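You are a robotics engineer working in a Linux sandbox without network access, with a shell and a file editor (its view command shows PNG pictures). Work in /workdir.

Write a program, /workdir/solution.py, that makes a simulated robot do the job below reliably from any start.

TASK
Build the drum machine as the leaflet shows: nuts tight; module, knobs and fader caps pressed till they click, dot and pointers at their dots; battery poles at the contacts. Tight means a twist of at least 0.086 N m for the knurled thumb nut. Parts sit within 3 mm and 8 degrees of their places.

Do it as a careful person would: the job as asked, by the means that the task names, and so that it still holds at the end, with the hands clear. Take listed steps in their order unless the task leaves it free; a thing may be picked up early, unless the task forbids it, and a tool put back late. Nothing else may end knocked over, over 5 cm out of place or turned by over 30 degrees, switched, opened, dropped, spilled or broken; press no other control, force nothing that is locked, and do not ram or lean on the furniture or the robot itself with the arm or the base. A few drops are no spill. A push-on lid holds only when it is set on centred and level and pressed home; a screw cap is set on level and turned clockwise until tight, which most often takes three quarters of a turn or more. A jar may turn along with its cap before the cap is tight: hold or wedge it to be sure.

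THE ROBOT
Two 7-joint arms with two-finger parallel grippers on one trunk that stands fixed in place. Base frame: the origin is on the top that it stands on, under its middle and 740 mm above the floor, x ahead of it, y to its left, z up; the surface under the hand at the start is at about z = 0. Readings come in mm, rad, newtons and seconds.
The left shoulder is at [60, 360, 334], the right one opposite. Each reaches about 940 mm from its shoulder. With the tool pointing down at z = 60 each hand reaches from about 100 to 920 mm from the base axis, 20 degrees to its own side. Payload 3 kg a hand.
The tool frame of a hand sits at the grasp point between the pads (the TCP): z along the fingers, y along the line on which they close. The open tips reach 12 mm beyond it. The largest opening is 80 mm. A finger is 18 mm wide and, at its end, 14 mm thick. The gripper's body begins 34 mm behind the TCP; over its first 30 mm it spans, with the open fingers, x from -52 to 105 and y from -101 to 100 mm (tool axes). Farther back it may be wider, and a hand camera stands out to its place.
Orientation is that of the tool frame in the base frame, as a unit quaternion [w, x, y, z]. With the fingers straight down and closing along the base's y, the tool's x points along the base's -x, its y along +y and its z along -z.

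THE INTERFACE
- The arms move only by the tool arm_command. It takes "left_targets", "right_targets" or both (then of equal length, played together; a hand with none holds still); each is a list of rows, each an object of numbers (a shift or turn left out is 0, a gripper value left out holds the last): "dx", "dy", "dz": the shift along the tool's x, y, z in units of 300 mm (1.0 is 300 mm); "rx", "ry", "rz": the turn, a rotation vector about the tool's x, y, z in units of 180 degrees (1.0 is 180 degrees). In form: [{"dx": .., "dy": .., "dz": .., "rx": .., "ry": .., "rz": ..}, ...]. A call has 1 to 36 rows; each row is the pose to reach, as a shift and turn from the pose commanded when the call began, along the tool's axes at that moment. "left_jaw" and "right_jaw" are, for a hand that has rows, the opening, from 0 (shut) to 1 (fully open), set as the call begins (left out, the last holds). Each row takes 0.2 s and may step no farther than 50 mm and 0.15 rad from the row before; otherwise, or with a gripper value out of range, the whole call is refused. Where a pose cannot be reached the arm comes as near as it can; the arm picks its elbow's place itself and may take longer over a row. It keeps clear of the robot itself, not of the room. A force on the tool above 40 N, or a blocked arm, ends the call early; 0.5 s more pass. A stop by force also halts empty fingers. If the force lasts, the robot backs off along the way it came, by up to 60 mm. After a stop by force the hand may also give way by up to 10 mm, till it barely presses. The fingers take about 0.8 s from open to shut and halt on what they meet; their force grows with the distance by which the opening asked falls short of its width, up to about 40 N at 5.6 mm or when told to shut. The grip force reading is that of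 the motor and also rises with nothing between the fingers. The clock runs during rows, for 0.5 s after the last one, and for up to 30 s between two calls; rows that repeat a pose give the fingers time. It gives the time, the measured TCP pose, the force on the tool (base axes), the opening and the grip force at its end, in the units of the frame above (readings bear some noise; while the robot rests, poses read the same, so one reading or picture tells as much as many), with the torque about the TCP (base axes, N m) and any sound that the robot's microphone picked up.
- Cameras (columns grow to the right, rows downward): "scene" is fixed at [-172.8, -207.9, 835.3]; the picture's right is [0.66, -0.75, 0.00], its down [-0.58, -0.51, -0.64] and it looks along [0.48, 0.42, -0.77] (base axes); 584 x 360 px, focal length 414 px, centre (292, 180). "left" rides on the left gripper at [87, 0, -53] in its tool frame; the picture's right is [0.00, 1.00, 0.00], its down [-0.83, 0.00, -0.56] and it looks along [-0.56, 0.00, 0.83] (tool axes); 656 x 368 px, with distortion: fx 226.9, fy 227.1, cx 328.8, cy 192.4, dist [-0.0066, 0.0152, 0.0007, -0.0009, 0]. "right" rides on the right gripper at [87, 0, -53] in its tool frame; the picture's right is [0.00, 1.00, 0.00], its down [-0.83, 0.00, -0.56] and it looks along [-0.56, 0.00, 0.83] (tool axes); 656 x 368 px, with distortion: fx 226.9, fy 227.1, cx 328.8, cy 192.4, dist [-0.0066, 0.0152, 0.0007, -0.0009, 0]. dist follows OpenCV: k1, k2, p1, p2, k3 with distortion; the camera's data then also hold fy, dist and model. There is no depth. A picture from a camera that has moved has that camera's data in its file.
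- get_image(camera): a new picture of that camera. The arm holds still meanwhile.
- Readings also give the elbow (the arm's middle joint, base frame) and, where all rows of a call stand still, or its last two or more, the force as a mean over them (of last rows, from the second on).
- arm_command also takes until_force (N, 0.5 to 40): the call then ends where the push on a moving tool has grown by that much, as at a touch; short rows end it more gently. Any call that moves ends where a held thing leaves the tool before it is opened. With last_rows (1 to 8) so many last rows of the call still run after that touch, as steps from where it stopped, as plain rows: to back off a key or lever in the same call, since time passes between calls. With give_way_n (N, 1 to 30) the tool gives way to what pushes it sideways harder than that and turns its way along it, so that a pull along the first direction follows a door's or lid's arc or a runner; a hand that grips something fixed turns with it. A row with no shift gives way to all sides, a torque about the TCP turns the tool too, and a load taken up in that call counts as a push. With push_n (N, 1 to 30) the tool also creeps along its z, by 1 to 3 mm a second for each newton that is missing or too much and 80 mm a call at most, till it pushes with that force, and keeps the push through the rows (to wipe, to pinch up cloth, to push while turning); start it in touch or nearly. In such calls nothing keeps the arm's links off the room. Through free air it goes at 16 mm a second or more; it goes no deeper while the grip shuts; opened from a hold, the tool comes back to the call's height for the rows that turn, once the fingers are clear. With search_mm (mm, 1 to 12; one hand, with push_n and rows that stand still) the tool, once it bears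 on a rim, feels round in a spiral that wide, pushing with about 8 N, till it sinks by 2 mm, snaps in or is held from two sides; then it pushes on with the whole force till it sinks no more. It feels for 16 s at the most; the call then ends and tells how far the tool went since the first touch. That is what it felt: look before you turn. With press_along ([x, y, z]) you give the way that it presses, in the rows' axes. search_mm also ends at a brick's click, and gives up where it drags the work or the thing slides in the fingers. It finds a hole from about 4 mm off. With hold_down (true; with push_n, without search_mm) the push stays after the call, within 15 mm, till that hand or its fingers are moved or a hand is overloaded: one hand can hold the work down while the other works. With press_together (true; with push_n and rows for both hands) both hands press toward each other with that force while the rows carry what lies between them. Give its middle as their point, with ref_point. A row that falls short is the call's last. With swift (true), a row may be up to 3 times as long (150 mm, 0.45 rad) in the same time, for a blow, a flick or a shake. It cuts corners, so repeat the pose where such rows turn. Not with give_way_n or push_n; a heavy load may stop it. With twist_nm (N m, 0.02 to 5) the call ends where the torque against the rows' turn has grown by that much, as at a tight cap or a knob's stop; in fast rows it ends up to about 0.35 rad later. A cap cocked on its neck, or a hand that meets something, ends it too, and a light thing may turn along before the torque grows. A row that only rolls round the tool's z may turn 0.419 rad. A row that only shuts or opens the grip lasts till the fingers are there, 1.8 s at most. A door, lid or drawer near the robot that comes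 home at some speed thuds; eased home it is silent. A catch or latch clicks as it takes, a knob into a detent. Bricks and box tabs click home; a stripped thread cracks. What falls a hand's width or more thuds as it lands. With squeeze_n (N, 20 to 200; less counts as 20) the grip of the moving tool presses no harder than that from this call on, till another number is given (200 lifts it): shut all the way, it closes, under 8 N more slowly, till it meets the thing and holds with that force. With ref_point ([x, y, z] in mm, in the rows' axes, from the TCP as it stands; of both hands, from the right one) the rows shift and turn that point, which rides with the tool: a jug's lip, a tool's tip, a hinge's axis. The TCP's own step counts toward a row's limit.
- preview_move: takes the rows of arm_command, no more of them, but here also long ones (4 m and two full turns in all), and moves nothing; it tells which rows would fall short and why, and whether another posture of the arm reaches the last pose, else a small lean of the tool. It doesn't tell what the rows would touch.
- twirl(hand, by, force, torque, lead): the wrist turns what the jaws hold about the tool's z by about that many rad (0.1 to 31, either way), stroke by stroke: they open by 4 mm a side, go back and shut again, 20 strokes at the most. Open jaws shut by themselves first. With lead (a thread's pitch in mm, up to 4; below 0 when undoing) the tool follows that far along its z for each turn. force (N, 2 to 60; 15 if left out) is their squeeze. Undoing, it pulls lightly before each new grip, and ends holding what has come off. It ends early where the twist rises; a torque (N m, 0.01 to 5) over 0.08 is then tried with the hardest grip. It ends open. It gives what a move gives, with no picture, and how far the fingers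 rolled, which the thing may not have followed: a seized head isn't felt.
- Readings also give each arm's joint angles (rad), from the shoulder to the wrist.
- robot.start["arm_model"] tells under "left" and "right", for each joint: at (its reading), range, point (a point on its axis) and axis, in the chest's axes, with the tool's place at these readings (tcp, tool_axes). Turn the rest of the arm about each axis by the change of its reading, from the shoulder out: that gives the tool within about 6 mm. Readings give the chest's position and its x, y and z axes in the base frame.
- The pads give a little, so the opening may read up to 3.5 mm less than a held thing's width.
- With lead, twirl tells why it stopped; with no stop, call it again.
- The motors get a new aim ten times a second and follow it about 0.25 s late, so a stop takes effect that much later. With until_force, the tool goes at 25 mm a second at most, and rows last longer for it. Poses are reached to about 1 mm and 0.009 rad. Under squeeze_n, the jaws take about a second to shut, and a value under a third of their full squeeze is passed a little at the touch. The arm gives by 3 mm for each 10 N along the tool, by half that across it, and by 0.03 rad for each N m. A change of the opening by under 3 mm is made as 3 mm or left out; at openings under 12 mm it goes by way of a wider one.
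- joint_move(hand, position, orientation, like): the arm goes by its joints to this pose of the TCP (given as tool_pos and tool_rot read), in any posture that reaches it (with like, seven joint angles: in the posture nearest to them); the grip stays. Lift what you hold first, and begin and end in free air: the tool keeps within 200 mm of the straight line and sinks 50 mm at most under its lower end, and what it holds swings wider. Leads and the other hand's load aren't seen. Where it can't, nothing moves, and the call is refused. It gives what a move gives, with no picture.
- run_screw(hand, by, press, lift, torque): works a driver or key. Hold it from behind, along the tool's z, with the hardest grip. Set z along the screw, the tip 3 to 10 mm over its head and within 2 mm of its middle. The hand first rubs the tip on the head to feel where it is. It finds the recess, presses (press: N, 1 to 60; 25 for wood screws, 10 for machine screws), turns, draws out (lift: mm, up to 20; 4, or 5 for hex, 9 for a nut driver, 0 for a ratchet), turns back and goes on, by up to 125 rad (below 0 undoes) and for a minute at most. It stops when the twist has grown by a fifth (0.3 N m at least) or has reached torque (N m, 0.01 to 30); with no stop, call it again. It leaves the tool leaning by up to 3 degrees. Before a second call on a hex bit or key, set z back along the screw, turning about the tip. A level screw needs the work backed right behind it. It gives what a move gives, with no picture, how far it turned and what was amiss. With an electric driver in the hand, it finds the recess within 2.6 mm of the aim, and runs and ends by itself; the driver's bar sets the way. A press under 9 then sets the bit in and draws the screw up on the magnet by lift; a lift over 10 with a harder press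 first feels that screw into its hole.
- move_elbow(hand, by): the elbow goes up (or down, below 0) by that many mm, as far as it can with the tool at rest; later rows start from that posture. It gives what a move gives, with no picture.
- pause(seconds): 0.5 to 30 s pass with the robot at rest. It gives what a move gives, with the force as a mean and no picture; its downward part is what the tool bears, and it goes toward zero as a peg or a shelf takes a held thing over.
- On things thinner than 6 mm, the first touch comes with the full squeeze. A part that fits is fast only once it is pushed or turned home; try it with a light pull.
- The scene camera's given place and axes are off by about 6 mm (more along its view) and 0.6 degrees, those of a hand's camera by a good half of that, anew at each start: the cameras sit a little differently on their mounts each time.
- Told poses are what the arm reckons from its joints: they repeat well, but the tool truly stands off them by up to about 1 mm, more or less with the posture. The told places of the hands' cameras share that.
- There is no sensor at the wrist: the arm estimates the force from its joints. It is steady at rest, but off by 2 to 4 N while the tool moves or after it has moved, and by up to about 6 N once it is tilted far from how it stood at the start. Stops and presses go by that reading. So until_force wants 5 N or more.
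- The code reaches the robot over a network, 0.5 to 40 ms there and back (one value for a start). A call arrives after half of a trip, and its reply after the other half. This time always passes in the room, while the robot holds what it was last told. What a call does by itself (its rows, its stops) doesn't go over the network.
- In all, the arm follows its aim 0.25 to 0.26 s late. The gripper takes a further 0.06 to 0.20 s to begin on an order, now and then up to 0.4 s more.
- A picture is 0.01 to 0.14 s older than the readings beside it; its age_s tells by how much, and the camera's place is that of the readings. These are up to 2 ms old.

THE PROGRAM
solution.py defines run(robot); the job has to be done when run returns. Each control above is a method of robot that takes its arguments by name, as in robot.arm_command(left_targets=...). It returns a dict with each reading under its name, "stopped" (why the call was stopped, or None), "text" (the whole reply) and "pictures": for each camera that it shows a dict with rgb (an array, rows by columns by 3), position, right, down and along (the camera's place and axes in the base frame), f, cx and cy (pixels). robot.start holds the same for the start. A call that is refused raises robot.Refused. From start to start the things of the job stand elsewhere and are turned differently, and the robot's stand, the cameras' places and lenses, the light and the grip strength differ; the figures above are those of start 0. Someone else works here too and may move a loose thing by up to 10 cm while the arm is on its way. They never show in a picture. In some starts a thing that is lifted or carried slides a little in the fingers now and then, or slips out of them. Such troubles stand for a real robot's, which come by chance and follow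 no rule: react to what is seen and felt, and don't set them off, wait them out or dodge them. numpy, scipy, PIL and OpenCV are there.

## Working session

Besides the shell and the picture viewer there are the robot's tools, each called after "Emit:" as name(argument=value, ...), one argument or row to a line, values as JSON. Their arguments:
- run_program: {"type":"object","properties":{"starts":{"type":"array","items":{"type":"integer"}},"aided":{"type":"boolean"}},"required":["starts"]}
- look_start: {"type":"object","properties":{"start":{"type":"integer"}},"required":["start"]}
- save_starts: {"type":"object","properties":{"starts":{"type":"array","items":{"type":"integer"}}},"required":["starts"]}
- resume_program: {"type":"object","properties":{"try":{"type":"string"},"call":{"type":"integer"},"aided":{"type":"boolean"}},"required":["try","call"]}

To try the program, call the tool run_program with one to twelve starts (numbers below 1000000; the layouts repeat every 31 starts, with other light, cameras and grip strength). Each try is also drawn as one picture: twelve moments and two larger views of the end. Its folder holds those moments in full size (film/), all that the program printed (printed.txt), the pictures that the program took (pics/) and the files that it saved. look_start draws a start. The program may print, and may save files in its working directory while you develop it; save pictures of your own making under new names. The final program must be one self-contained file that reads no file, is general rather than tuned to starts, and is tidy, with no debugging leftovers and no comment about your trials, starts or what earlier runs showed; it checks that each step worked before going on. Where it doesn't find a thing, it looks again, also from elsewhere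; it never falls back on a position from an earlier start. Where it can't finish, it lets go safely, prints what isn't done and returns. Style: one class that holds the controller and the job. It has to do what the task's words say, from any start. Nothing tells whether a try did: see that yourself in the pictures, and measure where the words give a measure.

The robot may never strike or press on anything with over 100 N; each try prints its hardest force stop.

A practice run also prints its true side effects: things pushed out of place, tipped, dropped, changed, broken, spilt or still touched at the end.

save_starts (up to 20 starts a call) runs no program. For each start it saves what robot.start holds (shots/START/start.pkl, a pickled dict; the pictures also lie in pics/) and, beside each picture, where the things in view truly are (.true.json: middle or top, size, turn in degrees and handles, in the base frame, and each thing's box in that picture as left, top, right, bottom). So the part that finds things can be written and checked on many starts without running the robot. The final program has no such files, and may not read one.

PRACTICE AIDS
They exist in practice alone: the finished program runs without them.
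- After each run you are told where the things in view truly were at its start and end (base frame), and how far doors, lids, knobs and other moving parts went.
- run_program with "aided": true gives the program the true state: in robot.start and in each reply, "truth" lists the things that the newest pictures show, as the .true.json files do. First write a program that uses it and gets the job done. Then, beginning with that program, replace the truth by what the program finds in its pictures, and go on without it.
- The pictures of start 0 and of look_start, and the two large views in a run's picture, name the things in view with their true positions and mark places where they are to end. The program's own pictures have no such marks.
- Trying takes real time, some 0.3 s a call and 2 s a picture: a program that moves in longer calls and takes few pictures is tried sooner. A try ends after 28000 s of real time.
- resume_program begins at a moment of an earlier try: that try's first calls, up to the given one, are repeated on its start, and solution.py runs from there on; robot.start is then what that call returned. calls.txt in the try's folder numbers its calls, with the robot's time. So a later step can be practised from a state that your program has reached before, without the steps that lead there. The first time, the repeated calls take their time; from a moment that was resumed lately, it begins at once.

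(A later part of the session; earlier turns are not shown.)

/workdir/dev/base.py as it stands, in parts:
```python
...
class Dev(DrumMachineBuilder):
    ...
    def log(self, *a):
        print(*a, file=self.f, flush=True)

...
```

```bash
cd /workdir; sed -n 750,975p tmp/l.txt | cut -c1-220
```

```text
 fit 2 3 [274.98 21.93 0. ] y-177.6 d [0.14 0.02 0. 0. 0. -0.13] 154 0.79
 fit 1 6 [274.86 21.92 -0.13] y-177.6 d [-0.12 -0.01 -0.13 -0.01 -0.02 0.04] 119 0.91
 fit 2 2 [186.16 -57.21 38.69] y-177.6 d [-0.03 0.17 -0.17 0. 0. 0. ] 39 0.81
 fit 1 2 [186.14 -57.15 38.87] y-177.6 d [-0.01 0.06 0.18 0. 0. 0. ] 24 1.0
 ONSEAT nut [0.05 -0.25 0.01 0. 0. 0. ]
 TRUTH drum machine case [274.0, 22.0, 26.0] -178.0 0 [0.0, 52.0]
 TRUTH knurled thumb nut [185.0, -57.0, 45.0] -20.0 0 [39.0, 51.0]
STEP 12 nut yellow t732 real 1163 call 391
 HOVER right [196.98 -357.2 0. ] y-0.0 grip [1.89 1.89 16.48] y45.0 t48.0 w 29 cost 11.5
 #392 joint l {} -> [424.3 322.8 466.8] y-43.3 F[0.9, 0.3, 0.1] w36.8 g0.2 t737 
 #393 joint l {} -> [335.3 799.5 658.3] y54.7 t5.3 F[2.3, 1.3, -0.9] w36.8 g0.0 t741 
 #394 joint r {} -> [479.6 -544.3 366.6] y-10.4 F[-1.0, 0.2, -0.6] w36.6 g0.0 t744 
 #395 joint r {} -> [238. -316.3 91.5] y44.9 t48.1 F[-1.9, 0.9, 0.8] w36.6 g0.1 t746 
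 #396 r {n1} -> [238.3 -316.1 91.6] y44.9 t48.0 F[-1.9, 0.8, 0.6] w36.6 g0.1 t746 
 #397 pic 69 right hover nut
 fit 2 2 [197.45 -357.07 0. ] y-0.0 d [0.47 0.14 0. 0. 0. 0. ] 48 1.0
 fit 1 2 [197.47 -357.05 0. ] y-0.0 d [0.03 0.01 0. 0. 0. 0. ] 24 1.0
 #398 r {uf: 12, n5, jaw: 29.1} -> [199. -355.2 16.4] y45.0 t47.9 F[-1.8, 1.2, 0.7] w29.0 g0.0 t751 
 #399 r {'squeeze_n': 200, n1, jaw: 0.0} -> [199. -355.2 16.4] y44.8 t47.9 F[-1.8, 1.1, 0.9] w16.6 g42.4 t752 
 #400 pic 70 right grasp nut
 fit 2 2 [196.95 -356.5 0.08] y-0.0 d [-0.11 -0.01 -0.41 0. 0. 0. ] 22 0.58
 fit 1 2 [196.98 -356.47 0.29] y-0.0 d [0.04 0.03 0.21 0. 0. 0. ] 20 0.83
 HELD [2.02 1.27 16.11] y44.8 t47.9
 #401 r {n3} -> [238.5 -316.2 91.4] y45.1 t48.0 F[-2.4, 0.6, 1.1] w16.6 g42.4 t753 
RELAY right nut
 #402 joint r {} -> [401. -158.9 91.1] y44.9 t48.1 F[-2.4, -0.2, 0.3] w16.6 g41.5 t755 
 #403 r {n1} -> [401.2 -159.1 91.2] y44.9 t48.1 F[-2.5, -0.2, 0.3] w16.6 g41.4 t756 
 #404 pic 71 right setdown
 #405 r {uf: 12, n2} -> [373. -188. 36.2] y44.9 t48.1 F[-1.9, -0.1, 1.2] w16.6 g41.8 t759 
 #406 r {uf: 8, n12} -> [362.4 -198.4 16.5] y44.9 t48.1 F[-2.1, 0.8, 1.4] w16.6 g41.8 t762 STOP stopped in row 12 (right hand): TOUCH 
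 #407 r {n1, jaw: 24.6} -> [362.4 -198.4 16.4] y44.9 t48.1 F[-2.3, 0.8, 1.1] w24.6 g0.0 t763 
 #408 r {n5} -> [404.2 -155.9 96.9] y44.9 t48.1 F[-1.8, 0.9, 0.8] w24.6 g0.1 t764 
 HOVER right [360.41 -199.73 0. ] y0.0 grip [0. 0. 15.] y60.0 t0.0 w 29 cost 0.3
 #409 joint r {} -> [360.4 -199.7 90.3] y59.9 F[-1.3, 1.1, -1.4] w24.6 g0.0 t767 
 #410 r {n1} -> [360.5 -199.5 90.3] y59.9 F[-1.2, 0.7, -0.9] w24.6 g0.1 t768 
 #411 pic 72 right hover nut
 fit 2 2 [360.41 -199.87 0. ] y0.0 d [0.01 -0.14 0. 0. 0. 0. ] 48 1.0
 fit 1 2 [360.41 -199.89 0. ] y0.0 d [-0. -0.02 0. 0. 0. 0. ] 24 1.0
 #412 r {uf: 12, n4, jaw: 29.4} -> [360.7 -199.9 14.9] y59.9 F[-2.1, 0.1, -0.9] w29.8 g0.1 t772 
 #413 r {'squeeze_n': 200, n1, jaw: 0.0} -> [360.7 -199.9 14.8] y59.9 F[-2.0, 0.2, -1.0] w17.0 g41.5 t773 
 #414 pic 73 right grasp nut
 fit 2 2 [360.03 -200.19 0.74] y0.0 d [0.12 0.01 -0.12 0. 0. 0. ] 31 0.84
 fit 1 2 [360. -200.28 0.89] y0.0 d [-0.03 -0.09 0.15 0. 0. 0. ] 24 1.0
 HELD [0.7 0.38 13.91] y59.9
 #415 r {n2} -> [360.6 -199.8 90.2] y59.9 F[-2.1, 0.6, -2.0] w17.0 g42.0 t774 
 #416 joint l {} -> [305.4 776.5 684.4] y54.6 t6.8 F[0.8, 1.6, -0.4] w36.8 g0.0 t776 
 #417 joint r {} -> [362.7 100.9 88.8] y-148.0 F[-1.3, -0.5, -0.1] w17.0 g42.2 t779 
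 #418 r {n1} -> [362.7 100.8 88.9] y-148.0 F[-1.2, -0.4, -0.1] w17.0 g41.7 t780 
 #419 pic 74 right seat nut
 fit 2 2 [362.87 101.95 75.56] y152.2 d [-0.41 0.65 0.07 0. 0. 0. ] 30 0.81
 fit 1 2 [362.85 101.99 75.57] y152.2 d [-0.02 0.03 0.01 0. 0. 0. ] 24 1.0
 HOLD nut [-0.69 1.1 0.58 0. -0. -0. ] True
 fit 2 3 [272.69 22.12 0. ] y-177.3 d [-2.17 0.21 0. 0. 0. 0.25] 90 0.56
 fit 1 6 [273.37 21.53 -0.78] y-177.5 d [0.68 -0.59 -0.78 -0. -0.22 -0.16] 83 0.94
 #420 r {uf: 12, n3} -> [362.1 99.6 64. ] y-147.5 F[-1.7, -0.6, 0.3] w17.0 g42.0 t782 
 #421 r {n3} -> [361.8 99.4 64. ] y-147.5 F[-1.7, 0.6, -0.5] w17.0 g42.1 t783 
 ALIGNED [-0.11 -0.01 -0.12 -0.18 -0.12 -0.13]
 #422 r {uf: 9, n5} -> [362.5 100.2 58.3] y-147.4 F[-2.5, -1.2, 1.8] w16.6 g41.9 t784 STOP stopped in row 5 (right hand): TOUCH 
 #423 r {'push_n': 8, 'search_mm': 3, n3} -> [362.6 99.5 58.2] y-147.2 t0.7 F[-2.3, -1.3, 0.6] w16.5 g42.5 t790 STOP stopped in row 3 (right hand): it sank and bears again, or is held from two sides the right tool went s
 INSERTED nut foot-rest 1.8 off [0.91 0.11 6.32 0.6 -0.12 0.39]
TROUBLE attempt the nut does not go into its seat @ ['_insert', '_insert']
 #424 r {n3} -> [361. 98.4 97.1] y-147.2 t0.6 F[-4.2, -2.5, -13.1] w16.5 g41.9 t791 
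STEP 12 nut yellow t791 real 1248 call 424
 #425 joint r {} -> [362.4 100.1 88.6] y-147.7 F[0.4, 0.9, -8.5] w16.5 g42.1 t792 
 #426 r {n1} -> [362.2 100.1 88.7] y-147.7 F[0.7, 1.3, -8.7] w16.3 g42.0 t793 
 #427 pic 75 right seat nut
 fit 2 2 [362.22 101.41 74.77] y152.4 d [-0.11 0.18 -0.09 0. 0. 0. ] 29 0.81
 fit 1 2 [362.22 101.41 74.73] y152.4 d [0. -0. -0.05 0. 0. 0. ] 24 1.0
 HOLD nut [-0.11 0.18 -0.64 0. 0. 0. ] True
 fit 2 3 [266.82 20.34 0. ] y-172.0 d [-6.55 -1.19 0. 0. 0. 5.53] 19 0.13
 fit 1 6 [266.83 20.3 -0.08] y-172.0 d [0. -0.04 -0.08 0.01 -0.03 -0.03] 16 0.21
 #428 joint r {} -> [249. -20.6 351. ] y-120.0 t30.0 F[-2.5, 0.4, -2.8] w16.3 g41.9 t796 heard: thud
 #429 pic 76 right seat nut
FOUND case ('[322.58 57.33 0. ] y-177.5', np.float64(0.9301801801801802))
 #430 joint r {} -> [411.3 134.9 89.1] y-147.5 F[-1.9, -0.4, -0.7] w16.3 g42.3 t800 
 #431 r {n1} -> [411.2 134.9 89.2] y-147.4 F[-1.7, -0.4, -0.6] w16.3 g42.7 t800 
 #432 pic 77 right seat nut
 fit 2 2 [411.19 136.22 73.26] y152.8 d [-0.04 0.07 0.04 0. 0. 0. ] 14 0.39
 fit 1 2 [411.18 136.23 73.27] y152.8 d [-0.01 0.01 0.01 0. 0. 0. ] 9 0.38
 HOLD nut [0. 0. 0. 0. 0. 0.] False
 fit 2 3 [319.07 56.11 0. ] y-177.1 d [-3.52 -1.21 0. 0. 0. 0.4 ] 66 0.41
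 fit 1 6 [319.91 55.38 -0.79] y-177.2 d [0.84 -0.73 -0.79 0.01 -0.21 -0.11] 80 0.93
 #433 r {uf: 12, n3} -> [407.6 133.6 66.4] y-147.4 t0.5 F[-3.0, -1.4, 3.1] w16.3 g42.6 t802 
 #434 r {n3} -> [406.4 133.7 65.3] y-147.4 F[-5.6, -0.1, 1.1] w16.3 g41.9 t804 
 #435 r {n3} -> [406.7 133.8 65.5] y-147.3 F[-7.3, -2.0, 3.7] w16.3 g42.4 t805 
 #436 r {n3} -> [406.8 134.2 65.7] y-147.3 F[-7.7, 0.0, 4.0] w16.3 g42.1 t806 
 #437 r {n3} -> [407.2 133.8 65.7] y-147.3 F[-8.0, -0.3, 3.6] w16.3 g41.7 t807 
 #438 r {n3} -> [407.5 133.6 65.9] y-147.3 F[-8.4, -1.4, 2.7] w16.3 g42.1 t808 
 #439 r {n3} -> [407.9 133.3 66.2] y-147.3 F[-7.2, -4.4, 3.3] w16.3 g41.8 t809 
 ALIGNED [0.07 0.17 -1.67 0.23 -0.24 -0.08]
 #440 r {uf: 9, n5} -> [409.9 133.6 65.9] y-147.4 F[-2.1, -0.2, -1.5] w16.3 g42.9 t810 STOP stopped in row 4 (right hand): TOUCH 
 #441 r {'push_n': 8, 'search_mm': 3, n3} -> [404.4 131.8 61.2] y-147.1 t0.8 F[-2.2, 0.6, 1.6] w16.3 g41.5 t822 STOP stopped in row 3 (right hand): it sank and bears again, or is held from two sides the right tool went s
 INSERTED nut foot-rest 4.2 off [-3.57 -1.67 8.67 -0.15 -0.46 0.22]
TROUBLE attempt the nut does not go into its seat @ ['_insert', '_insert']
 #442 r {n3} -> [403.5 131.9 96.3] y-147.1 t0.8 F[-1.3, 1.2, -1.7] w16.3 g42.1 t824 
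STEP 12 nut yellow t824 real 1329 call 442
RELAY right nut
 #443 joint r {} -> [399.5 -181.3 89.3] y-165.1 F[-1.5, 0.5, 0.2] w16.3 g41.7 t827 
 #444 r {n1} -> [399.6 -181. 89.1] y-164.9 F[-1.7, 0.5, 0.2] w16.3 g41.8 t828 
 #445 pic 78 right setdown
 #446 r {uf: 12, n2} -> [400.3 -181.1 34.2] y-164.9 F[-1.2, -0.5, 0.6] w16.3 g41.8 t830 
 #447 r {uf: 8, n10} -> [399.4 -181.3 20.2] y-164.9 F[-1.4, 0.1, 1.2] w16.3 g42.0 t833 STOP stopped in row 9 (right hand): TOUCH 
 #448 r {n1, jaw: 24.3} -> [399.4 -181.3 20.1] y-164.9 F[-1.1, 0.2, -0.7] w24.3 g0.2 t834 
 #449 r {n4} -> [399.2 -181.1 96.8] y-164.9 F[-2.3, 0.4, 0.1] w24.3 g0.1 t835 
TROUBLE attempt the nut has to be taken anew @ ['_deliver', '_deliver']
STEP 12 nut yellow t835 real 1347 call 449
 HOVER right [399.79 -180.06 0. ] y135.2 grip [0. 0. 15.] y60.0 t0.0 w 29 cost 0.0
 #450 joint r {} -> [399.7 -180.2 89.5] y-164.9 F[-3.0, -0.5, 0.0] w24.3 g0.2 t836 
 #451 r {n1} -> [399.7 -180.3 89.6] y-164.9 F[-3.0, -0.5, 0.6] w24.3 g0.2 t837 
 #452 pic 79 right hover nut
 fit 2 2 [400.85 -180.76 0. ] y135.2 d [0.05 0.3 0. 0. 0. 0. ] 48 1.0
 fit 1 2 [400.68 -180.87 0. ] y135.2 d [-0.16 -0.11 0. 0. 0. 0. ] 24 1.0
 #453 r {uf: 12, n4, jaw: 29.4} -> [400.4 -180.8 15. ] y-164.9 F[-2.3, 1.3, 0.2] w29.4 g0.0 t841 
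 #454 r {'squeeze_n': 200, n1, jaw: 0.0} -> [400.4 -180.9 14.9] y-164.9 F[-2.1, 1.2, 0.2] w16.5 g41.8 t842 
 #455 pic 80 right grasp nut
 fit 2 2 [401.2 -180.04 1.17] y135.2 d [0.15 0.2 0.32 0. 0. 0. ] 31 0.86
 fit 1 2 [401.29 -180.02 1.33] y135.2 d [0.09 0.02 0.16 0. 0. 0. ] 24 1.0
 HELD [0.01 1.25 13.57] y59.9
 #456 r {n2} -> [400.8 -181.2 89.9] y-164.9 F[-2.7, 0.2, -0.3] w16.5 g42.1 t843 
 #457 joint r {} -> [407.2 134.1 88.2] y-147.4 t0.6 F[-1.0, 0.1, 0.0] w16.5 g41.7 t845 
 #458 r {n1} -> [407.2 134. 88.2] y-147.4 F[-1.1, 0.1, -0.1] w16.5 g41.6 t846 
 #459 pic 81 right seat nut
 fit 2 2 [407.54 135.51 74.63] y152.8 d [-0.01 0.01 0. 0. 0. 0. ] 30 0.83
 fit 1 2 [407.53 135.53 74.68] y152.8 d [-0.01 0.01 0.05 0. 0. 0. ] 24 1.0
 HOLD nut [-0.28 0.44 0.05 -0. 0. 0. ] True
 fit 2 3 [319.38 55.71 0. ] y-177.5 d [-0.53 0.33 0. 0. 0. -0.29] 72 0.44
 fit 1 6 [320.15 55.02 -0.82] y-177.6 d [0.77 -0.69 -0.82 -0. -0.23 -0.14] 83 0.94
 #460 r {uf: 12, n3} -> [408.4 132.5 64.3] y-148.0 F[-2.5, -0.4, -0.9] w16.5 g42.1 t848 
 #461 r {n3} -> [408.2 132.6 64. ] y-148.0 F[-2.8, -0.9, -1.0] w16.5 g41.9 t849 
 #462 r {n3} -> [408.7 132.4 63.8] y-148.0 F[-3.7, 0.5, -0.8] w16.5 g42.0 t850 
 ALIGNED [-0.23 -0.21 0.25 0.12 -0.09 0.18]
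 #463 r {uf: 9, n5} -> [408.9 132.3 58.6] y-147.8 t0.5 F[-1.1, 1.2, 3.5] w16.5 g42.0 t852 
 #464 r {'push_n': 8, 'search_mm': 3, n3} -> [408.9 132.2 58.5] y-147.8 t0.8 F[-1.1, 0.0, 0.4] w16.5 g41.9 t856 STOP stopped in row 3 (right hand): it sank and bears again, or is held from two sides the right tool went s
 INSERTED nut foot-rest 2.0 off [0.43 0.01 6.45 0.34 -0.25 -0.07]
TROUBLE attempt the nut does not go into its seat @ ['_insert', '_insert']
 #465 r {n3} -> [409.1 132.3 96.8] y-147.8 t0.7 F[-3.0, 0.6, -3.0] w16.3 g42.4 t858 
STEP 12 nut yellow t858 real 1388 call 465
 #466 joint r {} -> [407.9 132.1 88.1] y-147.8 t0.6 F[-2.6, -0.8, 0.5] w16.3 g42.0 t858 
 #467 r {n1} -> [407.8 132. 88.2] y-147.8 t0.6 F[-2.6, -0.8, 0.5] w16.3 g42.1 t859 
 #468 pic 82 right seat nut
 fit 2 2 [408.24 133.41 74.47] y152.3 d [0.06 -0.1 -0.21 0. 0. 0. ] 32 0.89
 fit 1 2 [408.23 133.41 74.47] y152.3 d [-0. 0.01 0. 0. 0. 0. ] 24 1.0
 HOLD nut [0.06 -0.1 -0.21 -0. -0. 0. ] True
 fit 2 3 [322.62 56.75 0. ] y-177.9 d [2.47 1.73 0. 0. 0. -0.25] 76 0.46
 fit 1 6 [323.38 56.16 -0.82] y-178.1 d [0.76 -0.59 -0.82 -0.01 -0.22 -0.24] 83 0.94
 #469 r {uf: 12, n3} -> [412.2 132.6 64.7] y-148.3 t0.5 F[-1.9, 1.1, 0.0] w16.3 g41.7 t861 
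 ALIGNED [0.11 0.07 -0.47 0.08 0.03 0.05]
 #470 r {uf: 9, n5} -> [412.3 132.6 59.5] y-148.3 t0.5 F[-0.7, -0.4, 1.0] w16.3 g41.4 t863 STOP stopped in row 5 (right hand): TOUCH 
 #471 r {'push_n': 8, 'search_mm': 3, n3} -> [412.4 133. 58.6] y-148.4 t0.5 F[-1.9, -0.2, -0.7] w16.5 g42.3 t867 STOP stopped in row 3 (right hand): it sank and bears again, or is held from two sides the right tool went 
 INSERTED nut foot-rest 1.9 off [0.09 0.33 6.37 -0.22 0.05 -0.16]
TROUBLE attempt the nut does not go into its seat @ ['_insert', '_insert']
 #472 r {n3} -> [412.1 133.7 96.7] y-148.3 t0.5 F[-3.4, 0.5, -1.2] w16.3 g42.0 t868 
STEP 12 nut yellow t868 real 1417 call 472
RELAY right nut
 #473 joint r {} -> [418.8 -201.3 88.6] y-164.9 t0.5 F[-1.3, -0.2, -1.1] w16.3 g41.9 t872 
 #474 r {n1} -> [418.8 -201.2 88.4] y-164.8 t0.5 F[-1.2, -0.3, -1.2] w16.3 g42.0 t872 
 #475 pic 83 right setdown
 #476 r {uf: 12, n2} -> [419.1 -201. 34. ] y-165.2 F[-2.5, 0.2, -0.8] w16.3 g42.3 t875 
 #477 r {uf: 8, n10} -> [419. -201.3 15.9] y-165.2 F[-2.9, -0.6, 1.0] w16.3 g42.1 t878 STOP stopped in row 10 (right hand): TOUCH 
 #478 r {n1, jaw: 24.3} -> [418.9 -201.3 15.8] y-165.2 F[-2.5, -0.7, 0.6] w24.3 g0.1 t878 
 #479 r {n5} -> [418.5 -201.4 96.9] y-165.2 F[-3.6, -0.1, -1.3] w24.3 g0.0 t880 
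TROUBLE attempt the nut has to be taken anew @ ['_deliver', '_deliver']
STEP 12 nut yellow t880 real 1436 call 479
 HOVER right [419.8 -200.02 0. ] y134.9 grip [0. 0. 15.] y60.0 t0.0 w 29 cost 0.0
 #480 joint r {} -> [420.4 -199.8 90.1] y-165.1 F[-1.2, -1.1, -0.1] w24.3 g0.0 t882 
 #481 r {n1} -> [420.2 -200. 90.1] y-165.2 F[-1.3, -1.0, -0.4] w24.3 g0.1 t882 
 #482 pic 84 right hover nut
 fit 2 2 [420.49 -200.26 0. ] y134.9 d [-0.31 -0.24 0. 0. 0. 0. ] 48 1.0
 fit 1 2 [420.37 -200.39 0. ] y134.9 d [-0.12 -0.13 0. 0. 0. 0. ] 24 1.0
 #483 r {uf: 12, n4, jaw: 29.4} -> [420.3 -200.7 15.2] y-165.2 F[-3.8, 0.9, 0.0] w29.4 g0.1 t886 
 #484 r {'squeeze_n': 200, n1, jaw: 0.0} -> [420.3 -200.8 15. ] y-165.2 F[-3.6, 0.8, 0.0] w16.3 g42.4 t887 
 #485 pic 85 right grasp nut
 fit 2 2 [420.79 -199.6 1.01] y134.9 d [-0.03 0.47 0.15 0. 0. 0. ] 31 0.86
 fit 1 2 [420.88 -199.57 1.16] y134.9 d [0.08 0.03 0.15 0. 0. 0. ] 24 1.0
 HELD [-0.46 1.28 13.84] y59.9
 #486 r {n2} -> [420.3 -200.6 90.4] y-165.2 F[-2.2, 0.0, -2.1] w16.3 g42.4 t888 
 #487 joint r {} -> [412.1 133.4 88.1] y-148.0 F[-2.9, -0.6, -1.2] w16.3 g41.7 t890 
 #488 r {n1} -> [412.2 133. 88.2] y-148.1 F[-2.8, -0.7, -1.2] w16.3 g41.5 t891 
 #489 pic 86 right seat nut
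 fit 2 2 [412.56 134.22 73.97] y152.0 d [0.06 -0.1 0.12 0. 0. 0. ] 29 0.81
 fit 1 2 [412.57 134.21 74.04] y152.0 d [0.01 -0.01 0.07 0. 0. 0. ] 24 1.0
 HOLD nut [0.07 -0.12 -0.32 0. -0. -0. ] True
 fit 2 3 [325.61 58.48 0. ] y-178.2 d [2.23 2.32 0. 0. 0. -0.09] 67 0.41
 fit 1 6 [326.46 57.77 -0.89] y-178.5 d [0.85 -0.7 -0.89 0. -0.25 -0.28] 83 0.93
 #490 r {uf: 12, n3} -> [416. 133.4 64.9] y-148.6 F[-1.9, -1.8, -0.4] w16.3 g42.1 t893 
 #491 r {n3} -> [416.3 134.1 64.9] y-148.6 F[-2.0, -1.7, 0.0] w16.3 g41.8 t894 
 #492 r {n3} -> [416. 133.9 64.9] y-148.6 F[-2.2, 0.0, 0.4] w16.3 g42.7 t895 
 ALIGNED [-0.04 0.03 -0.24 0.1 0.17 -0.06]
 #493 r {uf: 9, n5} -> [416.5 134.4 59. ] y-148.6 F[-1.5, -0.2, 0.1] w16.3 g42.2 t896 STOP stopped in row 5 (right hand): TOUCH 
 #494 r {'push_n': 8, 'search_mm': 3, n3} -> [416.7 133.5 58.7] y-148.3 t0.7 F[-1.1, -2.2, 0.6] w16.3 g42.0 t902 STOP stopped in row 3 (right hand): it sank and bears again, or is held from two sides the right tool went 
 INSERTED nut foot-rest 1.6 off [0.74 -0.43 6.04 0.32 -0.41 0.31]
 #495 r {n1, jaw: 26.4} -> [416.6 134.6 58.8] y-148.3 t0.7 F[-2.5, 0.4, -1.0] w26.4 g0.1 t903 
 #496 r {n1} -> [417.2 135.4 55.8] y-148.3 F[-1.7, 0.9, -0.4] w26.4 g0.1 t904 
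 #497 r {'squeeze_n': 20, n13, jaw: 0.0} -> [417.6 134.2 54.9] y-28.4 F[-1.4, -4.2, 1.1] w17.0 g16.2 t908 
 #498 r {n12, jaw: 26.4} -> [417. 136.1 55.9] y-132.8 F[-1.7, 0.6, -0.3] w26.9 g0.1 t911 
 #499 r {'squeeze_n': 20, n13, jaw: 0.0} -> [417.4 134.3 55. ] y-28.2 F[-0.7, -5.0, 1.4] w16.6 g20.4 t915 
 #500 r {n12, jaw: 26.4} -> [416.7 136.1 55.8] y-133.0 F[-2.0, 0.4, 0.1] w26.7 g0.0 t919 
 #501 r {'squeeze_n': 20, n13, jaw: 0.0} -> [417.6 134.5 55.1] y-28.7 F[-1.3, -4.0, -1.2] w16.6 g20.9 t923 
 #502 r {n12, jaw: 26.4} -> [417. 135.6 56. ] y-132.8 F[-2.4, -0.9, -1.6] w26.7 g0.0 t926 
 #503 r {'squeeze_n': 20, n13, jaw: 0.0} -> [416.9 134.9 54.9] y-28.6 F[-2.8, -2.0, 0.7] w16.8 g20.3 t930 
 #504 r {n12, jaw: 26.4} -> [416.7 136.1 56.5] y-133.0 F[-0.7, 0.5, -0.2] w26.9 g0.1 t934 
 #505 r {'squeeze_n': 20, n13, jaw: 0.0} -> [417. 135.1 55.4] y-28.7 F[-5.5, -5.0, -0.2] w16.8 g19.8 t938 
 #506 r {n12, jaw: 26.4} -> [416.9 135.8 55.8] y-132.8 F[-1.3, 0.1, -0.9] w26.7 g0.1 t941 
 #507 r {'squeeze_n': 20, n13, jaw: 0.0} -> [416.8 134.9 54.9] y-28.6 F[-3.6, -4.3, -1.0] w16.8 g19.8 t945 
 #508 r {n12, jaw: 26.4} -> [416.7 136.2 55.9] y-132.8 F[-2.2, -0.2, -1.6] w26.9 g0.1 t948 
 #509 r {'squeeze_n': 20, n13, jaw: 0.0} -> [416.7 135.2 55.3] y-28.6 F[-4.8, -4.7, -1.3] w16.6 g20.7 t953 
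 #510 r {n12, jaw: 26.4} -> [416.5 136.2 55.7] y-132.7 F[-2.7, 0.0, -1.2] w26.7 g0.1 t957 
 #511 r {'squeeze_n': 20, n13, jaw: 0.0} -> [416.6 135.3 54.9] y-28.9 F[-5.7, -4.1, -1.2] w16.6 g20.2 t960 
 #512 r {n12, jaw: 26.4} -> [416.8 135.7 56. ] y-133.0 F[-1.9, -0.7, 0.4] w26.7 g0.0 t964 
 #513 r {'squeeze_n': 20, n13, jaw: 0.0} -> [416.7 135.1 55.9] y-28.7 F[-4.6, -4.8, 0.7] w16.6 g21.0 t968 
 #514 r {n7, jaw: 26.4} -> [416.7 135.6 56.2] y92.3 F[-2.0, 0.0, 0.7] w26.7 g0.0 t971 
 #515 r {'squeeze_n': 20, n8, jaw: 0.0} -> [417.2 134.8 56.1] y-28.7 F[-0.5, -5.0, 0.6] w16.8 g20.2 t974 
 #516 r {n8, jaw: 26.4} -> [416.9 136.1 56.2] y121.8 F[-0.3, -0.7, -1.9] w26.9 g0.0 t976 
 #517 twirl r {'by': np.float64(2.6179938779914944), 'torque': 0.13, 'lead': 0.8} -> [416.8 135.9 55.7] y113.4 F[-1.7, 0.6, -1.2] w27.7 g0.0 t988 STOP the twist at the wrist rose to the torque asked for fingers rolled: 0
 #518 r {n1, jaw: 36.7} -> [416.8 135.9 55.7] y113.4 F[-1.7, 0.7, -1.1] w36.6 g0.1 t989 
 #519 r {n4} -> [416.5 135.3 96.8] y113.4 F[-1.5, -1.5, -0.9] w36.6 g0.0 t990 
 #520 pic 87 right verify nut
 fit 2 3 [326.82 58.62 0. ] y-178.3 d [0.36 0.85 0. 0. 0. 0.2 ] 109 0.69
 fit 1 6 [326.74 58.63 -0. ] y-178.3 d [-0.08 0.01 -0. -0.02 -0.03 -0.01] 81 0.88
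 fit 2 2 [416.47 136.36 39.11] y-178.3 d [-0.44 -0.19 0.1 0. 0. 0. ] 35 0.73
 fit 1 2 [416.47 136.36 39.18] y-178.3 d [0. 0. 0.08 0. 0. 0. ] 24 1.0
 ONSEAT nut [0.02 0.01 0.17 0. 0. 0. ]
 TRUTH drum machine case [327.0, 58.0, 26.0] -178.0 0 [0.0, 52.0]
 TRUTH knurled thumb nut [416.0, 135.0, 45.0] -137.0 0 [39.0, 51.0]
STEP 13 knob black t990 real 1655 call 520
 HOVER right [391.49 -117.58 -0. ] y-0.0 grip [0. 0. 17.] y50.0 t0.0 w 30 cost 0.3
```

```bash
cd /workdir; cat > tmp/t80.py <<'EOF'
import glob,re,sys
import numpy as np
rows=[]
for d in sorted(glob.glob('/workdir/runs/0[45][0-9]_start*')):
    try: L=open(d+'/log.txt').read().split('\n')
    except: continue
    if int(d.split('/')[-1][:3])<46: continue
    gz=None
    for i,l in enumerate(L):
        if 'squeeze_n\': 200' in l:
            m=re.search(r'-> \[\s*([-\d.]+)\s+([-\d.]+)\s+([-\d.]+)\s*\]',l)
            if m: gz=float(m.group(3))
        if 'INSERTED' in l:
            kind=l.split()[1]; fr=float(l.split()[3])
            prev=L[i-1]
            m=re.search(r'-> \[\s*([-\d.]+)\s+([-\d.]+)\s+([-\d.]+)\s*\]',prev)
            srch='search_mm' in prev
            p2=L[i-2] if srch else prev
            m2=re.search(r'-> \[\s*([-\d.]+)\s+([-\d.]+)\s+([-\d.]+)\s*\]',p2)
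            fail='TROUBLE' in L[i+1]
            txt=''
            if srch:
                txt=re.search(r'STOP.*',prev).group(0)[30:200] if 'STOP' in prev else ''
            if m and m2: rows.append((kind,d.split('/')[-1],fr,float(m.group(3))-gz,float(m2.group(3))-gz,srch,fail,txt))
for kind,rest in (('nut',43.5),('knob',41.3),('cap',40.9),('module',18.2),('battery',18),('pad',33.5),('plate',36)):
    R=[r for r in rows if r[0]==kind]
    ok=np.array([(r[2],r[3]-rest) for r in R if not r[5] and not r[6]])
    print(kind,len(R),'plain ok',len(ok),'vision mean/sd/min/max',ok[:,0].mean().round(2),ok[:,0].std().round(2),ok[:,0].min(),ok[:,0].max(),' mech',ok[:,1].mean().round(2),ok[:,1].std().round(2),ok[:,1].min().round(1),ok[:,1].max().round(1))
    for r in R:
        if r[5] or r[6]: print('   ',r[1],'vis',r[2],'mech',round(r[3]-rest,1),'before',round(r[4]-rest,1),'FAIL' if r[6] else '',r[7][:120])
EOF
python3 tmp/t80.py
```

```text
nut 170 plain ok 139 vision mean/sd/min/max 0.25 0.45 -0.6 1.5  mech 0.24 0.54 -1.1 4.4
    046_start171 vis -0.1 mech -0.3 before 2.4  nd): it sank and bears again, or is held from two sides; the commanded pose is now the measured one the left tool went s
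    046_start188 vis 0.3 mech 0.0 before 2.2  and): it sank and bears again, or is held from two sides; the commanded pose is now the measured one the right tool went
    047_start190 vis 0.5 mech -0.2 before 3.0  nd): it sank and bears again, or is held from two sides; the commanded pose is now the measured one the left tool went s
    047_start192 vis 0.3 mech -0.1 before -0.1 FAIL 
    047_start204 vis 0.5 mech 0.1 before 3.1  nd): it sank and bears again, or is held from two sides; the commanded pose is now the measured one the left tool went s
    047_start208 vis 1.0 mech 0.0 before 2.6  and): it sank and bears again, or is held from two sides; the commanded pose is now the measured one the right tool went
    047_start208 vis -2.1 mech -2.6 before 2.0  
    047_start209 vis -0.5 mech -0.1 before 2.6  nd): it sank and bears again, or is held from two sides; the commanded pose is now the measured one the left tool went s
    048_start220 vis -0.6 mech -0.4 before 2.2  and): it sank and bears again, or is held from two sides; the commanded pose is now the measured one the right tool went
    048_start222 vis -0.1 mech -0.3 before 2.4  and): it sank and bears again, or is held from two sides; the commanded pose is now the measured one the right tool went
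    048_start228 vis -0.4 mech -0.7 before 2.7  nd): it sank and bears again, or is held from two sides; the commanded pose is now the measured one the left tool went s
    048_start232 vis -0.3 mech 0.1 before 3.1  nd): it sank and bears again, or is held from two sides; the commanded pose is now the measured one the left tool went s
    049_start236 vis -0.8 mech 1.7 before 5.0  and): it sank and bears again, or is held from two sides; the commanded pose is now the measured one the right tool went
    049_start246 vis -1.2 mech -0.6 before 3.0  and): it sank and bears again, or is held from two sides; the commanded pose is now the measured one the right tool went
    049_start247 vis -0.6 mech 0.4 before 3.1  and): it sank and bears again, or is held from two sides; the commanded pose is now the measured one the right tool went
    049_start247 vis 21.0 mech 20.4 before 20.4 FAIL 
    049_start247 vis 17.5 mech 16.8 before 16.8 FAIL 
    055_start1012 vis 1.7 mech 0.0 before 2.7  and): it sank and bears again, or is held from two sides; the commanded pose is now the measured one the right tool went
    055_start1012 vis 1.8 mech -0.1 before 0.0 FAIL and): it sank and bears again, or is held from two sides; the commanded pose is now the measured one the right tool went
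    055_start1012 vis 4.2 mech 2.9 before 7.6 FAIL and): it sank and bears again, or is held from two sides; the commanded pose is now the measured one the right tool went
    055_start1012 vis 2.0 mech 0.1 before 0.2 FAIL and): it sank and bears again, or is held from two sides; the commanded pose is now the measured one the right tool went
    055_start1012 vis 1.9 mech 0.2 before 1.1 FAIL and): it sank and bears again, or is held from two sides; the commanded pose is now the measured one the right tool went
    055_start1012 vis 1.6 mech 0.2 before 0.5  and): it sank and bears again, or is held from two sides; the commanded pose is now the measured one the right tool went
    055_start1013 vis 0.1 mech 0.6 before 2.7  and): it sank and bears again, or is held from two sides; the commanded pose is now the measured one the right tool went
    055_start1014 vis 6.4 mech 6.4 before 9.6 FAIL nd): the arm was blocked (arm near the robot's body); the commanded pose is now the measured one stops so far: 2, the ha
    055_start1014 vis 0.1 mech -0.4 before 4.5  
    055_start1015 vis 0.2 mech -0.3 before 2.5  nd): it sank and bears again, or is held from two sides; the commanded pose is now the measured one the left tool went s
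    055_start1016 vis 0.7 mech 0.0 before 2.2  nd): it sank and bears again, or is held from two sides; the commanded pose is now the measured one the left tool went s
    055_start1019 vis 1.4 mech -0.3 before 3.1  and): it sank and bears again, or is held from two sides; the commanded pose is now the measured one the right tool went
    055_start1020 vis 0.6 mech -0.2 before 3.0  and): it sank and bears again, or is held from two sides; the commanded pose is now the measured one the right tool went
    055_start1020 vis 0.8 mech 0.1 before 2.9  and): it sank and bears again, or is held from two sides; the commanded pose is now the measured one the right tool went
knob 156 plain ok 115 vision mean/sd/min/max 0.08 0.38 -0.5 1.1  mech -0.04 0.35 -0.6 1.3
    046_start171 vis -1.3 mech -1.4 before 9.2  nd): it sank and bears again, or is held from two sides; the commanded pose is now the measured one the left tool went s
    046_start188 vis 0.3 mech -0.3 before 10.1  and): it sank and bears again, or is held from two sides; the commanded pose is now the measured one the right tool went
    047_start190 vis -0.2 mech -0.3 before 9.8  nd): it sank and bears again, or is held from two sides; the commanded pose is now the measured one the left tool went s
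    047_start195 vis 0.3 mech -0.4 before 10.5  and): it sank and bears again, or is held from two sides; the commanded pose is now the measured one the right tool went
    047_start195 vis 0.2 mech 0.0 before 9.7  and): it sank and bears again, or is held from two sides; the commanded pose is now the measured one the right tool went
    047_start195 vis 1.0 mech 0.2 before 9.7  nd): it sank and bears again, or is held from two sides; the commanded pose is now the measured one the left tool went s
    047_start204 vis -0.7 mech -0.2 before 9.5  and): it sank and bears again, or is held from two sides; the commanded pose is now the measured one the right tool went
    047_start204 vis 0.5 mech 0.0 before 9.5  and): it sank and bears again, or is held from two sides; the commanded pose is now the measured one the right tool went
    047_start204 vis 0.4 mech 0.0 before 10.2  and): it sank and bears again, or is held from two sides; the commanded pose is now the measured one the right tool went
    047_start206 vis -0.3 mech -1.0 before 10.8  and): it sank and bears again, or is held from two sides; the commanded pose is now the measured one the right tool went
    047_start208 vis -0.8 mech -0.3 before 10.4  nd): it sank and bears again, or is held from two sides; the commanded pose is now the measured one the left tool went s
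    047_start208 vis -1.2 mech -0.6 before 10.5  nd): it sank and bears again, or is held from two sides; the commanded pose is now the measured one the left tool went s
    047_start209 vis 0.9 mech 0.1 before 10.7  and): it sank and bears again, or is held from two sides; the commanded pose is now the measured one the right tool went
    047_start210 vis 0.7 mech 0.1 before 9.3  and): it sank and bears again, or is held from two sides; the commanded pose is now the measured one the right tool went
    047_start210 vis -1.0 mech -0.2 before 10.7  and): it sank and bears again, or is held from two sides; the commanded pose is now the measured one the right tool went
    047_start210 vis 0.3 mech -0.2 before 10.7  and): it sank and bears again, or is held from two sides; the commanded pose is now the measured one the right tool went
    047_start210 vis 0.0 mech 0.1 before 10.0  and): it sank and bears again, or is held from two sides; the commanded pose is now the measured one the right tool went
    048_start222 vis -0.2 mech 0.1 before 10.2  and): it sank and bears again, or is held from two sides; the commanded pose is now the measured one the right tool went
    048_start228 vis 0.8 mech -0.4 before 10.6  nd): it sank and bears again, or is held from two sides; the commanded pose is now the measured one the left tool went s
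    048_start232 vis -0.1 mech -0.9 before 8.8  and): it sank and bears again, or is held from two sides; the commanded pose is now the measured one the right tool went
    048_start234 vis 0.3 mech -0.1 before 1.8  and): it sank and bears again, or is held from two sides; the commanded pose is now the measured one the right tool went
    048_start234 vis 0.2 mech -0.6 before 9.6  nd): it sank and bears again, or is held from two sides; the commanded pose is now the measured one the left tool went s
    048_start242 vis -0.1 mech -1.0 before 10.3  nd): it sank and bears again, or is held from two sides; the commanded pose is now the measured one the left tool went s
    049_start230 vis 0.1 mech -0.5 before 9.4  and): it sank and bears again, or is held from two sides; the commanded pose is now the measured one the right tool went
    049_start230 vis -0.1 mech -0.6 before 9.5  and): it sank and bears again, or is held from two sides; the commanded pose is now the measured one the right tool went
    049_start236 vis -0.2 mech 0.0 before 9.9  and): it sank and bears again, or is held from two sides; the commanded pose is now the measured one the right tool went
    049_start246 vis -1.1 mech 0.0 before 10.8  and): it sank and bears again, or is held from two sides; the commanded pose is now the measured one the right tool went
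    049_start246 vis 0.2 mech -0.1 before 9.7  nd): it sank and bears again, or is held from two sides; the commanded pose is now the measured one the left tool went s
    049_start247 vis 0.8 mech -0.2 before 10.0  and): it sank and bears again, or is held from two sides; the commanded pose is now the measured one the right tool went
    055_start1012 vis 0.6 mech -0.3 before 10.6  and): it sank and bears again, or is held from two sides; the commanded pose is now the measured one the right tool went
    055_start1014 vis 0.0 mech -0.2 before 10.9  nd): it sank and bears again, or is held from two sides; the commanded pose is now the measured one the left tool went s
    055_start1014 vis 0.4 mech 0.2 before 10.8  nd): it sank and bears again, or is held from two sides; the commanded pose is now the measured one the left tool went s
    055_start1015 vis -0.9 mech 0.1 before 10.6  and): it sank and bears again, or is held from two sides; the commanded pose is now the measured one the right tool went
    055_start1015 vis -0.8 mech -0.4 before 9.7  nd): it sank and bears again, or is held from two sides; the commanded pose is now the measured one the left tool went s
    055_start1016 vis -0.3 mech -0.4 before 9.4  and): it sank and bears again, or is held from two sides; the commanded pose is now the measured one the right tool went
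    055_start1017 vis 0.3 mech -0.3 before 10.7  nd): it sank and bears again, or is held from two sides; the commanded pose is now the measured one the left tool went s
    055_start1017 vis -0.8 mech 0.0 before 10.8  nd): it sank and bears again, or is held from two sides; the commanded pose is now the measured one the left tool went s
    055_start1020 vis -0.8 mech -0.2 before 10.6  and): it sank and bears again, or is held from two sides; the commanded pose is now the measured one the right tool went
    055_start1021 vis 0.3 mech -0.2 before 9.3  and): it sank and bears again, or is held from two sides; the commanded pose is now the measured one the right tool went
    055_start1022 vis 0.1 mech 0.0 before 9.6  and): it sank and bears again, or is held from two sides; the commanded pose is now the measured one the right tool went
    055_start1022 vis 0.4 mech -0.4 before 10.5  nd): it sank and bears again, or is held from two sides; the commanded pose is now the measured one the left tool went s
cap 78 plain ok 63 vision mean/sd/min/max 0.37 0.48 -1.0 1.3  mech 0.19 0.31 -1.2 1.6
    046_start155 vis 0.1 mech -0.9 before 6.5  and): it sank and bears again, or is held from two sides; the commanded pose is now the measured one the right tool went
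    047_start195 vis 0.5 mech -0.9 before 7.7  and): it sank and bears again, or is held from two sides; the commanded pose is now the measured one the right tool went
    047_start208 vis 0.3 mech -0.8 before 7.9  nd): it sank and bears again, or is held from two sides; the commanded pose is now the measured one the left tool went s
    047_start210 vis -1.2 mech -0.9 before 8.0  and): it sank and bears again, or is held from two sides; the commanded pose is now the measured one the right tool went
    048_start220 vis -1.4 mech -1.1 before 6.3  and): it sank and bears again, or is held from two sides; the commanded pose is now the measured one the right tool went
    048_start228 vis -1.7 mech -0.7 before 7.9  and): it sank and bears again, or is held from two sides; the commanded pose is now the measured one the right tool went
    048_start234 vis -0.3 mech -1.0 before 7.9  and): it sank and bears again, or is held from two sides; the commanded pose is now the measured one the right tool went
    048_start244 vis 0.4 mech -1.2 before 7.6  and): it sank and bears again, or is held from two sides; the commanded pose is now the measured one the right tool went
    055_start1012 vis -0.6 mech -1.1 before 7.9  nd): it sank and bears again, or is held from two sides; the commanded pose is now the measured one the left tool went s
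    055_start1013 vis -0.3 mech -0.7 before 8.1  nd): it sank and bears again, or is held from two sides; the commanded pose is now the measured one the left tool went s
    055_start1014 vis -1.5 mech -1.1 before 8.0  nd): it sank and bears again, or is held from two sides; the commanded pose is now the measured one the left tool went s
    055_start1015 vis -0.7 mech -1.1 before 8.1  and): it sank and bears again, or is held from two sides; the commanded pose is now the measured one the right tool went
    055_start1017 vis -0.1 mech -0.9 before 6.7  nd): it sank and bears again, or is held from two sides; the commanded pose is now the measured one the left tool went s
    055_start1019 vis 0.0 mech -1.1 before 6.4  and): it sank and bears again, or is held from two sides; the commanded pose is now the measured one the right tool went
    055_start1020 vis -0.5 mech -1.0 before 7.9  and): it sank and bears again, or is held from two sides; the commanded pose is now the measured one the right tool went
module 41 plain ok 19 vision mean/sd/min/max 0.18 0.49 -0.5 1.7  mech 0.14 0.55 -0.4 2.3
    046_start165 vis 0.5 mech 0.2 before 2.6  and): it sank and bears again, or is held from two sides; the commanded pose is now the measured one the right tool went
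    047_start190 vis 1.0 mech 0.1 before 2.8  nd): it sank and bears again, or is held from two sides; the commanded pose is now the measured one the left tool went s
    047_start195 vis -0.8 mech 1.2 before 4.5  nd): it sank and bears again, or is held from two sides; the commanded pose is now the measured one the left tool went s
    047_start204 vis 0.3 mech 0.2 before 3.1  nd): it sank and bears again, or is held from two sides; the commanded pose is now the measured one the left tool went s
    047_start208 vis 0.3 mech 0.1 before 2.8  nd): it sank and bears again, or is held from two sides; the commanded pose is now the measured one the left tool went s
    048_start220 vis 0.8 mech 2.8 before 4.7  nd): it sank and bears again, or is held from two sides; the commanded pose is now the measured one the left tool went s
    048_start228 vis -0.1 mech 0.1 before 2.4  and): it sank and bears again, or is held from two sides; the commanded pose is now the measured one the right tool went
    048_start232 vis -1.1 mech -0.2 before 3.1  nd): it sank and bears again, or is held from two sides; the commanded pose is now the measured one the left tool went s
    048_start236 vis -0.4 mech -0.3 before 2.9  nd): it sank and bears again, or is held from two sides; the commanded pose is now the measured one the left tool went s
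    048_start242 vis -0.5 mech 0.2 before 3.9  nd): it sank and bears again, or is held from two sides; the commanded pose is now the measured one the left tool went s
    049_start230 vis 0.5 mech 1.7 before 4.3  nd): it sank and bears again, or is held from two sides; the commanded pose is now the measured one the left tool went s
    049_start236 vis 0.5 mech -0.2 before 2.6  nd): it sank and bears again, or is held from two sides; the commanded pose is now the measured one the left tool went s
    049_start238 vis 1.0 mech 0.0 before 3.1  nd): it sank and bears again, or is held from two sides; the commanded pose is now the measured one the left tool went s
    049_start246 vis -1.6 mech -1.6 before 2.0  nd): it sank and bears again, or is held from two sides; the commanded pose is now the measured one the left tool went s
    049_start264 vis 0.3 mech 0.0 before 2.6  nd): it sank and bears again, or is held from two sides; the commanded pose is now the measured one the left tool went s
    055_start1013 vis -1.1 mech -0.3 before 3.2  nd): it sank and bears again, or is held from two sides; the commanded pose is now the measured one the left tool went s
    055_start1015 vis -0.3 mech 0.0 before 2.7  nd): it sank and bears again, or is held from two sides; the commanded pose is now the measured one the left tool went s
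    055_start1018 vis 0.3 mech 1.3 before 4.1  nd): it sank and bears again, or is held from two sides; the commanded pose is now the measured one the left tool went s
    055_start1020 vis -1.1 mech -0.8 before 3.5  nd): it sank and bears again, or is held from two sides; the commanded pose is now the measured one the left tool went s
    055_start1021 vis -1.5 mech -1.6 before 2.5  nd): it sank and bears again, or is held from two sides; the commanded pose is now the measured one the left tool went s
    055_start1022 vis 0.8 mech 0.4 before 3.0  nd): it sank and bears again, or is held from two sides; the commanded pose is now the measured one the left tool went s
    055_start1023 vis -1.4 mech -1.1 before 2.7  nd): it sank and bears again, or is held from two sides; the commanded pose is now the measured one the left tool went s
battery 42 plain ok 31 vision mean/sd/min/max 0.09 0.47 -0.7 1.2  mech 0.25 0.36 -0.4 1.1
    046_start188 vis -0.2 mech 0.2 before 4.0  and): it sank and bears again, or is held from two sides; the commanded pose is now the measured one the right tool went
    046_start188 vis 0.3 mech -18.1 before -12.0  
    047_start208 vis 0.7 mech 0.0 before 6.1  and): it sank and bears again, or is held from two sides; the commanded pose is now the measured one the right tool went
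    047_start210 vis 0.4 mech 0.2 before 6.6  and): it sank and bears again, or is held from two sides; the commanded pose is now the measured one the right tool went
    048_start220 vis 1.5 mech 0.1 before 7.0  and): it sank and bears again, or is held from two sides; the commanded pose is now the measured one the right tool went
    048_start222 vis -0.9 mech -0.1 before 6.3  and): it sank and bears again, or is held from two sides; the commanded pose is now the measured one the right tool went
    048_start224 vis -0.7 mech -0.2 before 4.1  
    055_start1014 vis 0.6 mech -0.1 before 6.0  and): the force on the tool passed its limit at 40 N (the readings are from after the stop); the commanded pose is now t
    055_start1015 vis -0.0 mech -0.3 before 5.9  and): it sank and bears again, or is held from two sides; the commanded pose is now the measured one the right tool went
    055_start1017 vis -1.3 mech -0.2 before 5.6  nd): it sank and bears again, or is held from two sides; the commanded pose is now the measured one the left tool went s
    055_start1019 vis 1.0 mech -0.4 before 6.8  and): it sank and bears again, or is held from two sides; the commanded pose is now the measured one the right tool went
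pad 257 plain ok 247 vision mean/sd/min/max -0.22 0.79 -1.3 3.3  mech -0.75 2.94 -31.4 3.0
    046_start155 vis 2.1 mech -1.8 before -1.8 FAIL 
    046_start155 vis 4.4 mech -1.4 before -1.4 FAIL 
    047_start190 vis 17.5 mech 17.6 before 17.6 FAIL 
    047_start204 vis 17.7 mech 17.4 before 17.4 FAIL 
    048_start228 vis 13.7 mech 13.8 before 13.8 FAIL 
    048_start228 vis 14.9 mech 14.9 before 14.9 FAIL 
    048_start236 vis 16.2 mech 16.5 before 16.5 FAIL 
    055_start1015 vis 17.8 mech 17.4 before 17.4 FAIL 
    055_start1015 vis 3.7 mech 3.7 before 3.7 FAIL 
    055_start1015 vis 14.5 mech 14.4 before 14.4 FAIL 
plate 63 plain ok 50 vision mean/sd/min/max 0.21 0.28 -0.4 1.0  mech 0.12 1.83 -9.6 4.6
    047_start190 vis 10.9 mech 11.1 before 11.1 FAIL 
    047_start190 vis 10.8 mech 10.4 before 10.4 FAIL 
    047_start190 vis 11.1 mech 10.4 before 10.4 FAIL 
    047_start190 vis 10.4 mech 10.1 before 10.1 FAIL 
    047_start190 vis 11.0 mech 10.5 before 10.5 FAIL 
    047_start190 vis 10.8 mech 10.7 before 10.7 FAIL 
    047_start190 vis 10.9 mech 10.7 before 10.7 FAIL 
    047_start190 vis 10.9 mech 10.3 before 10.3 FAIL 
    047_start190 vis 10.9 mech 10.4 before 10.4 FAIL 
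    047_start190 vis 10.1 mech 9.4 before 9.4 FAIL 
    049_start230 vis 6.7 mech 6.2 before 6.2 FAIL 
    050_start281 vis 10.6 mech 10.9 before 10.9 FAIL 
    055_start1012 vis 4.4 mech 3.7 before 3.7 FAIL 
```

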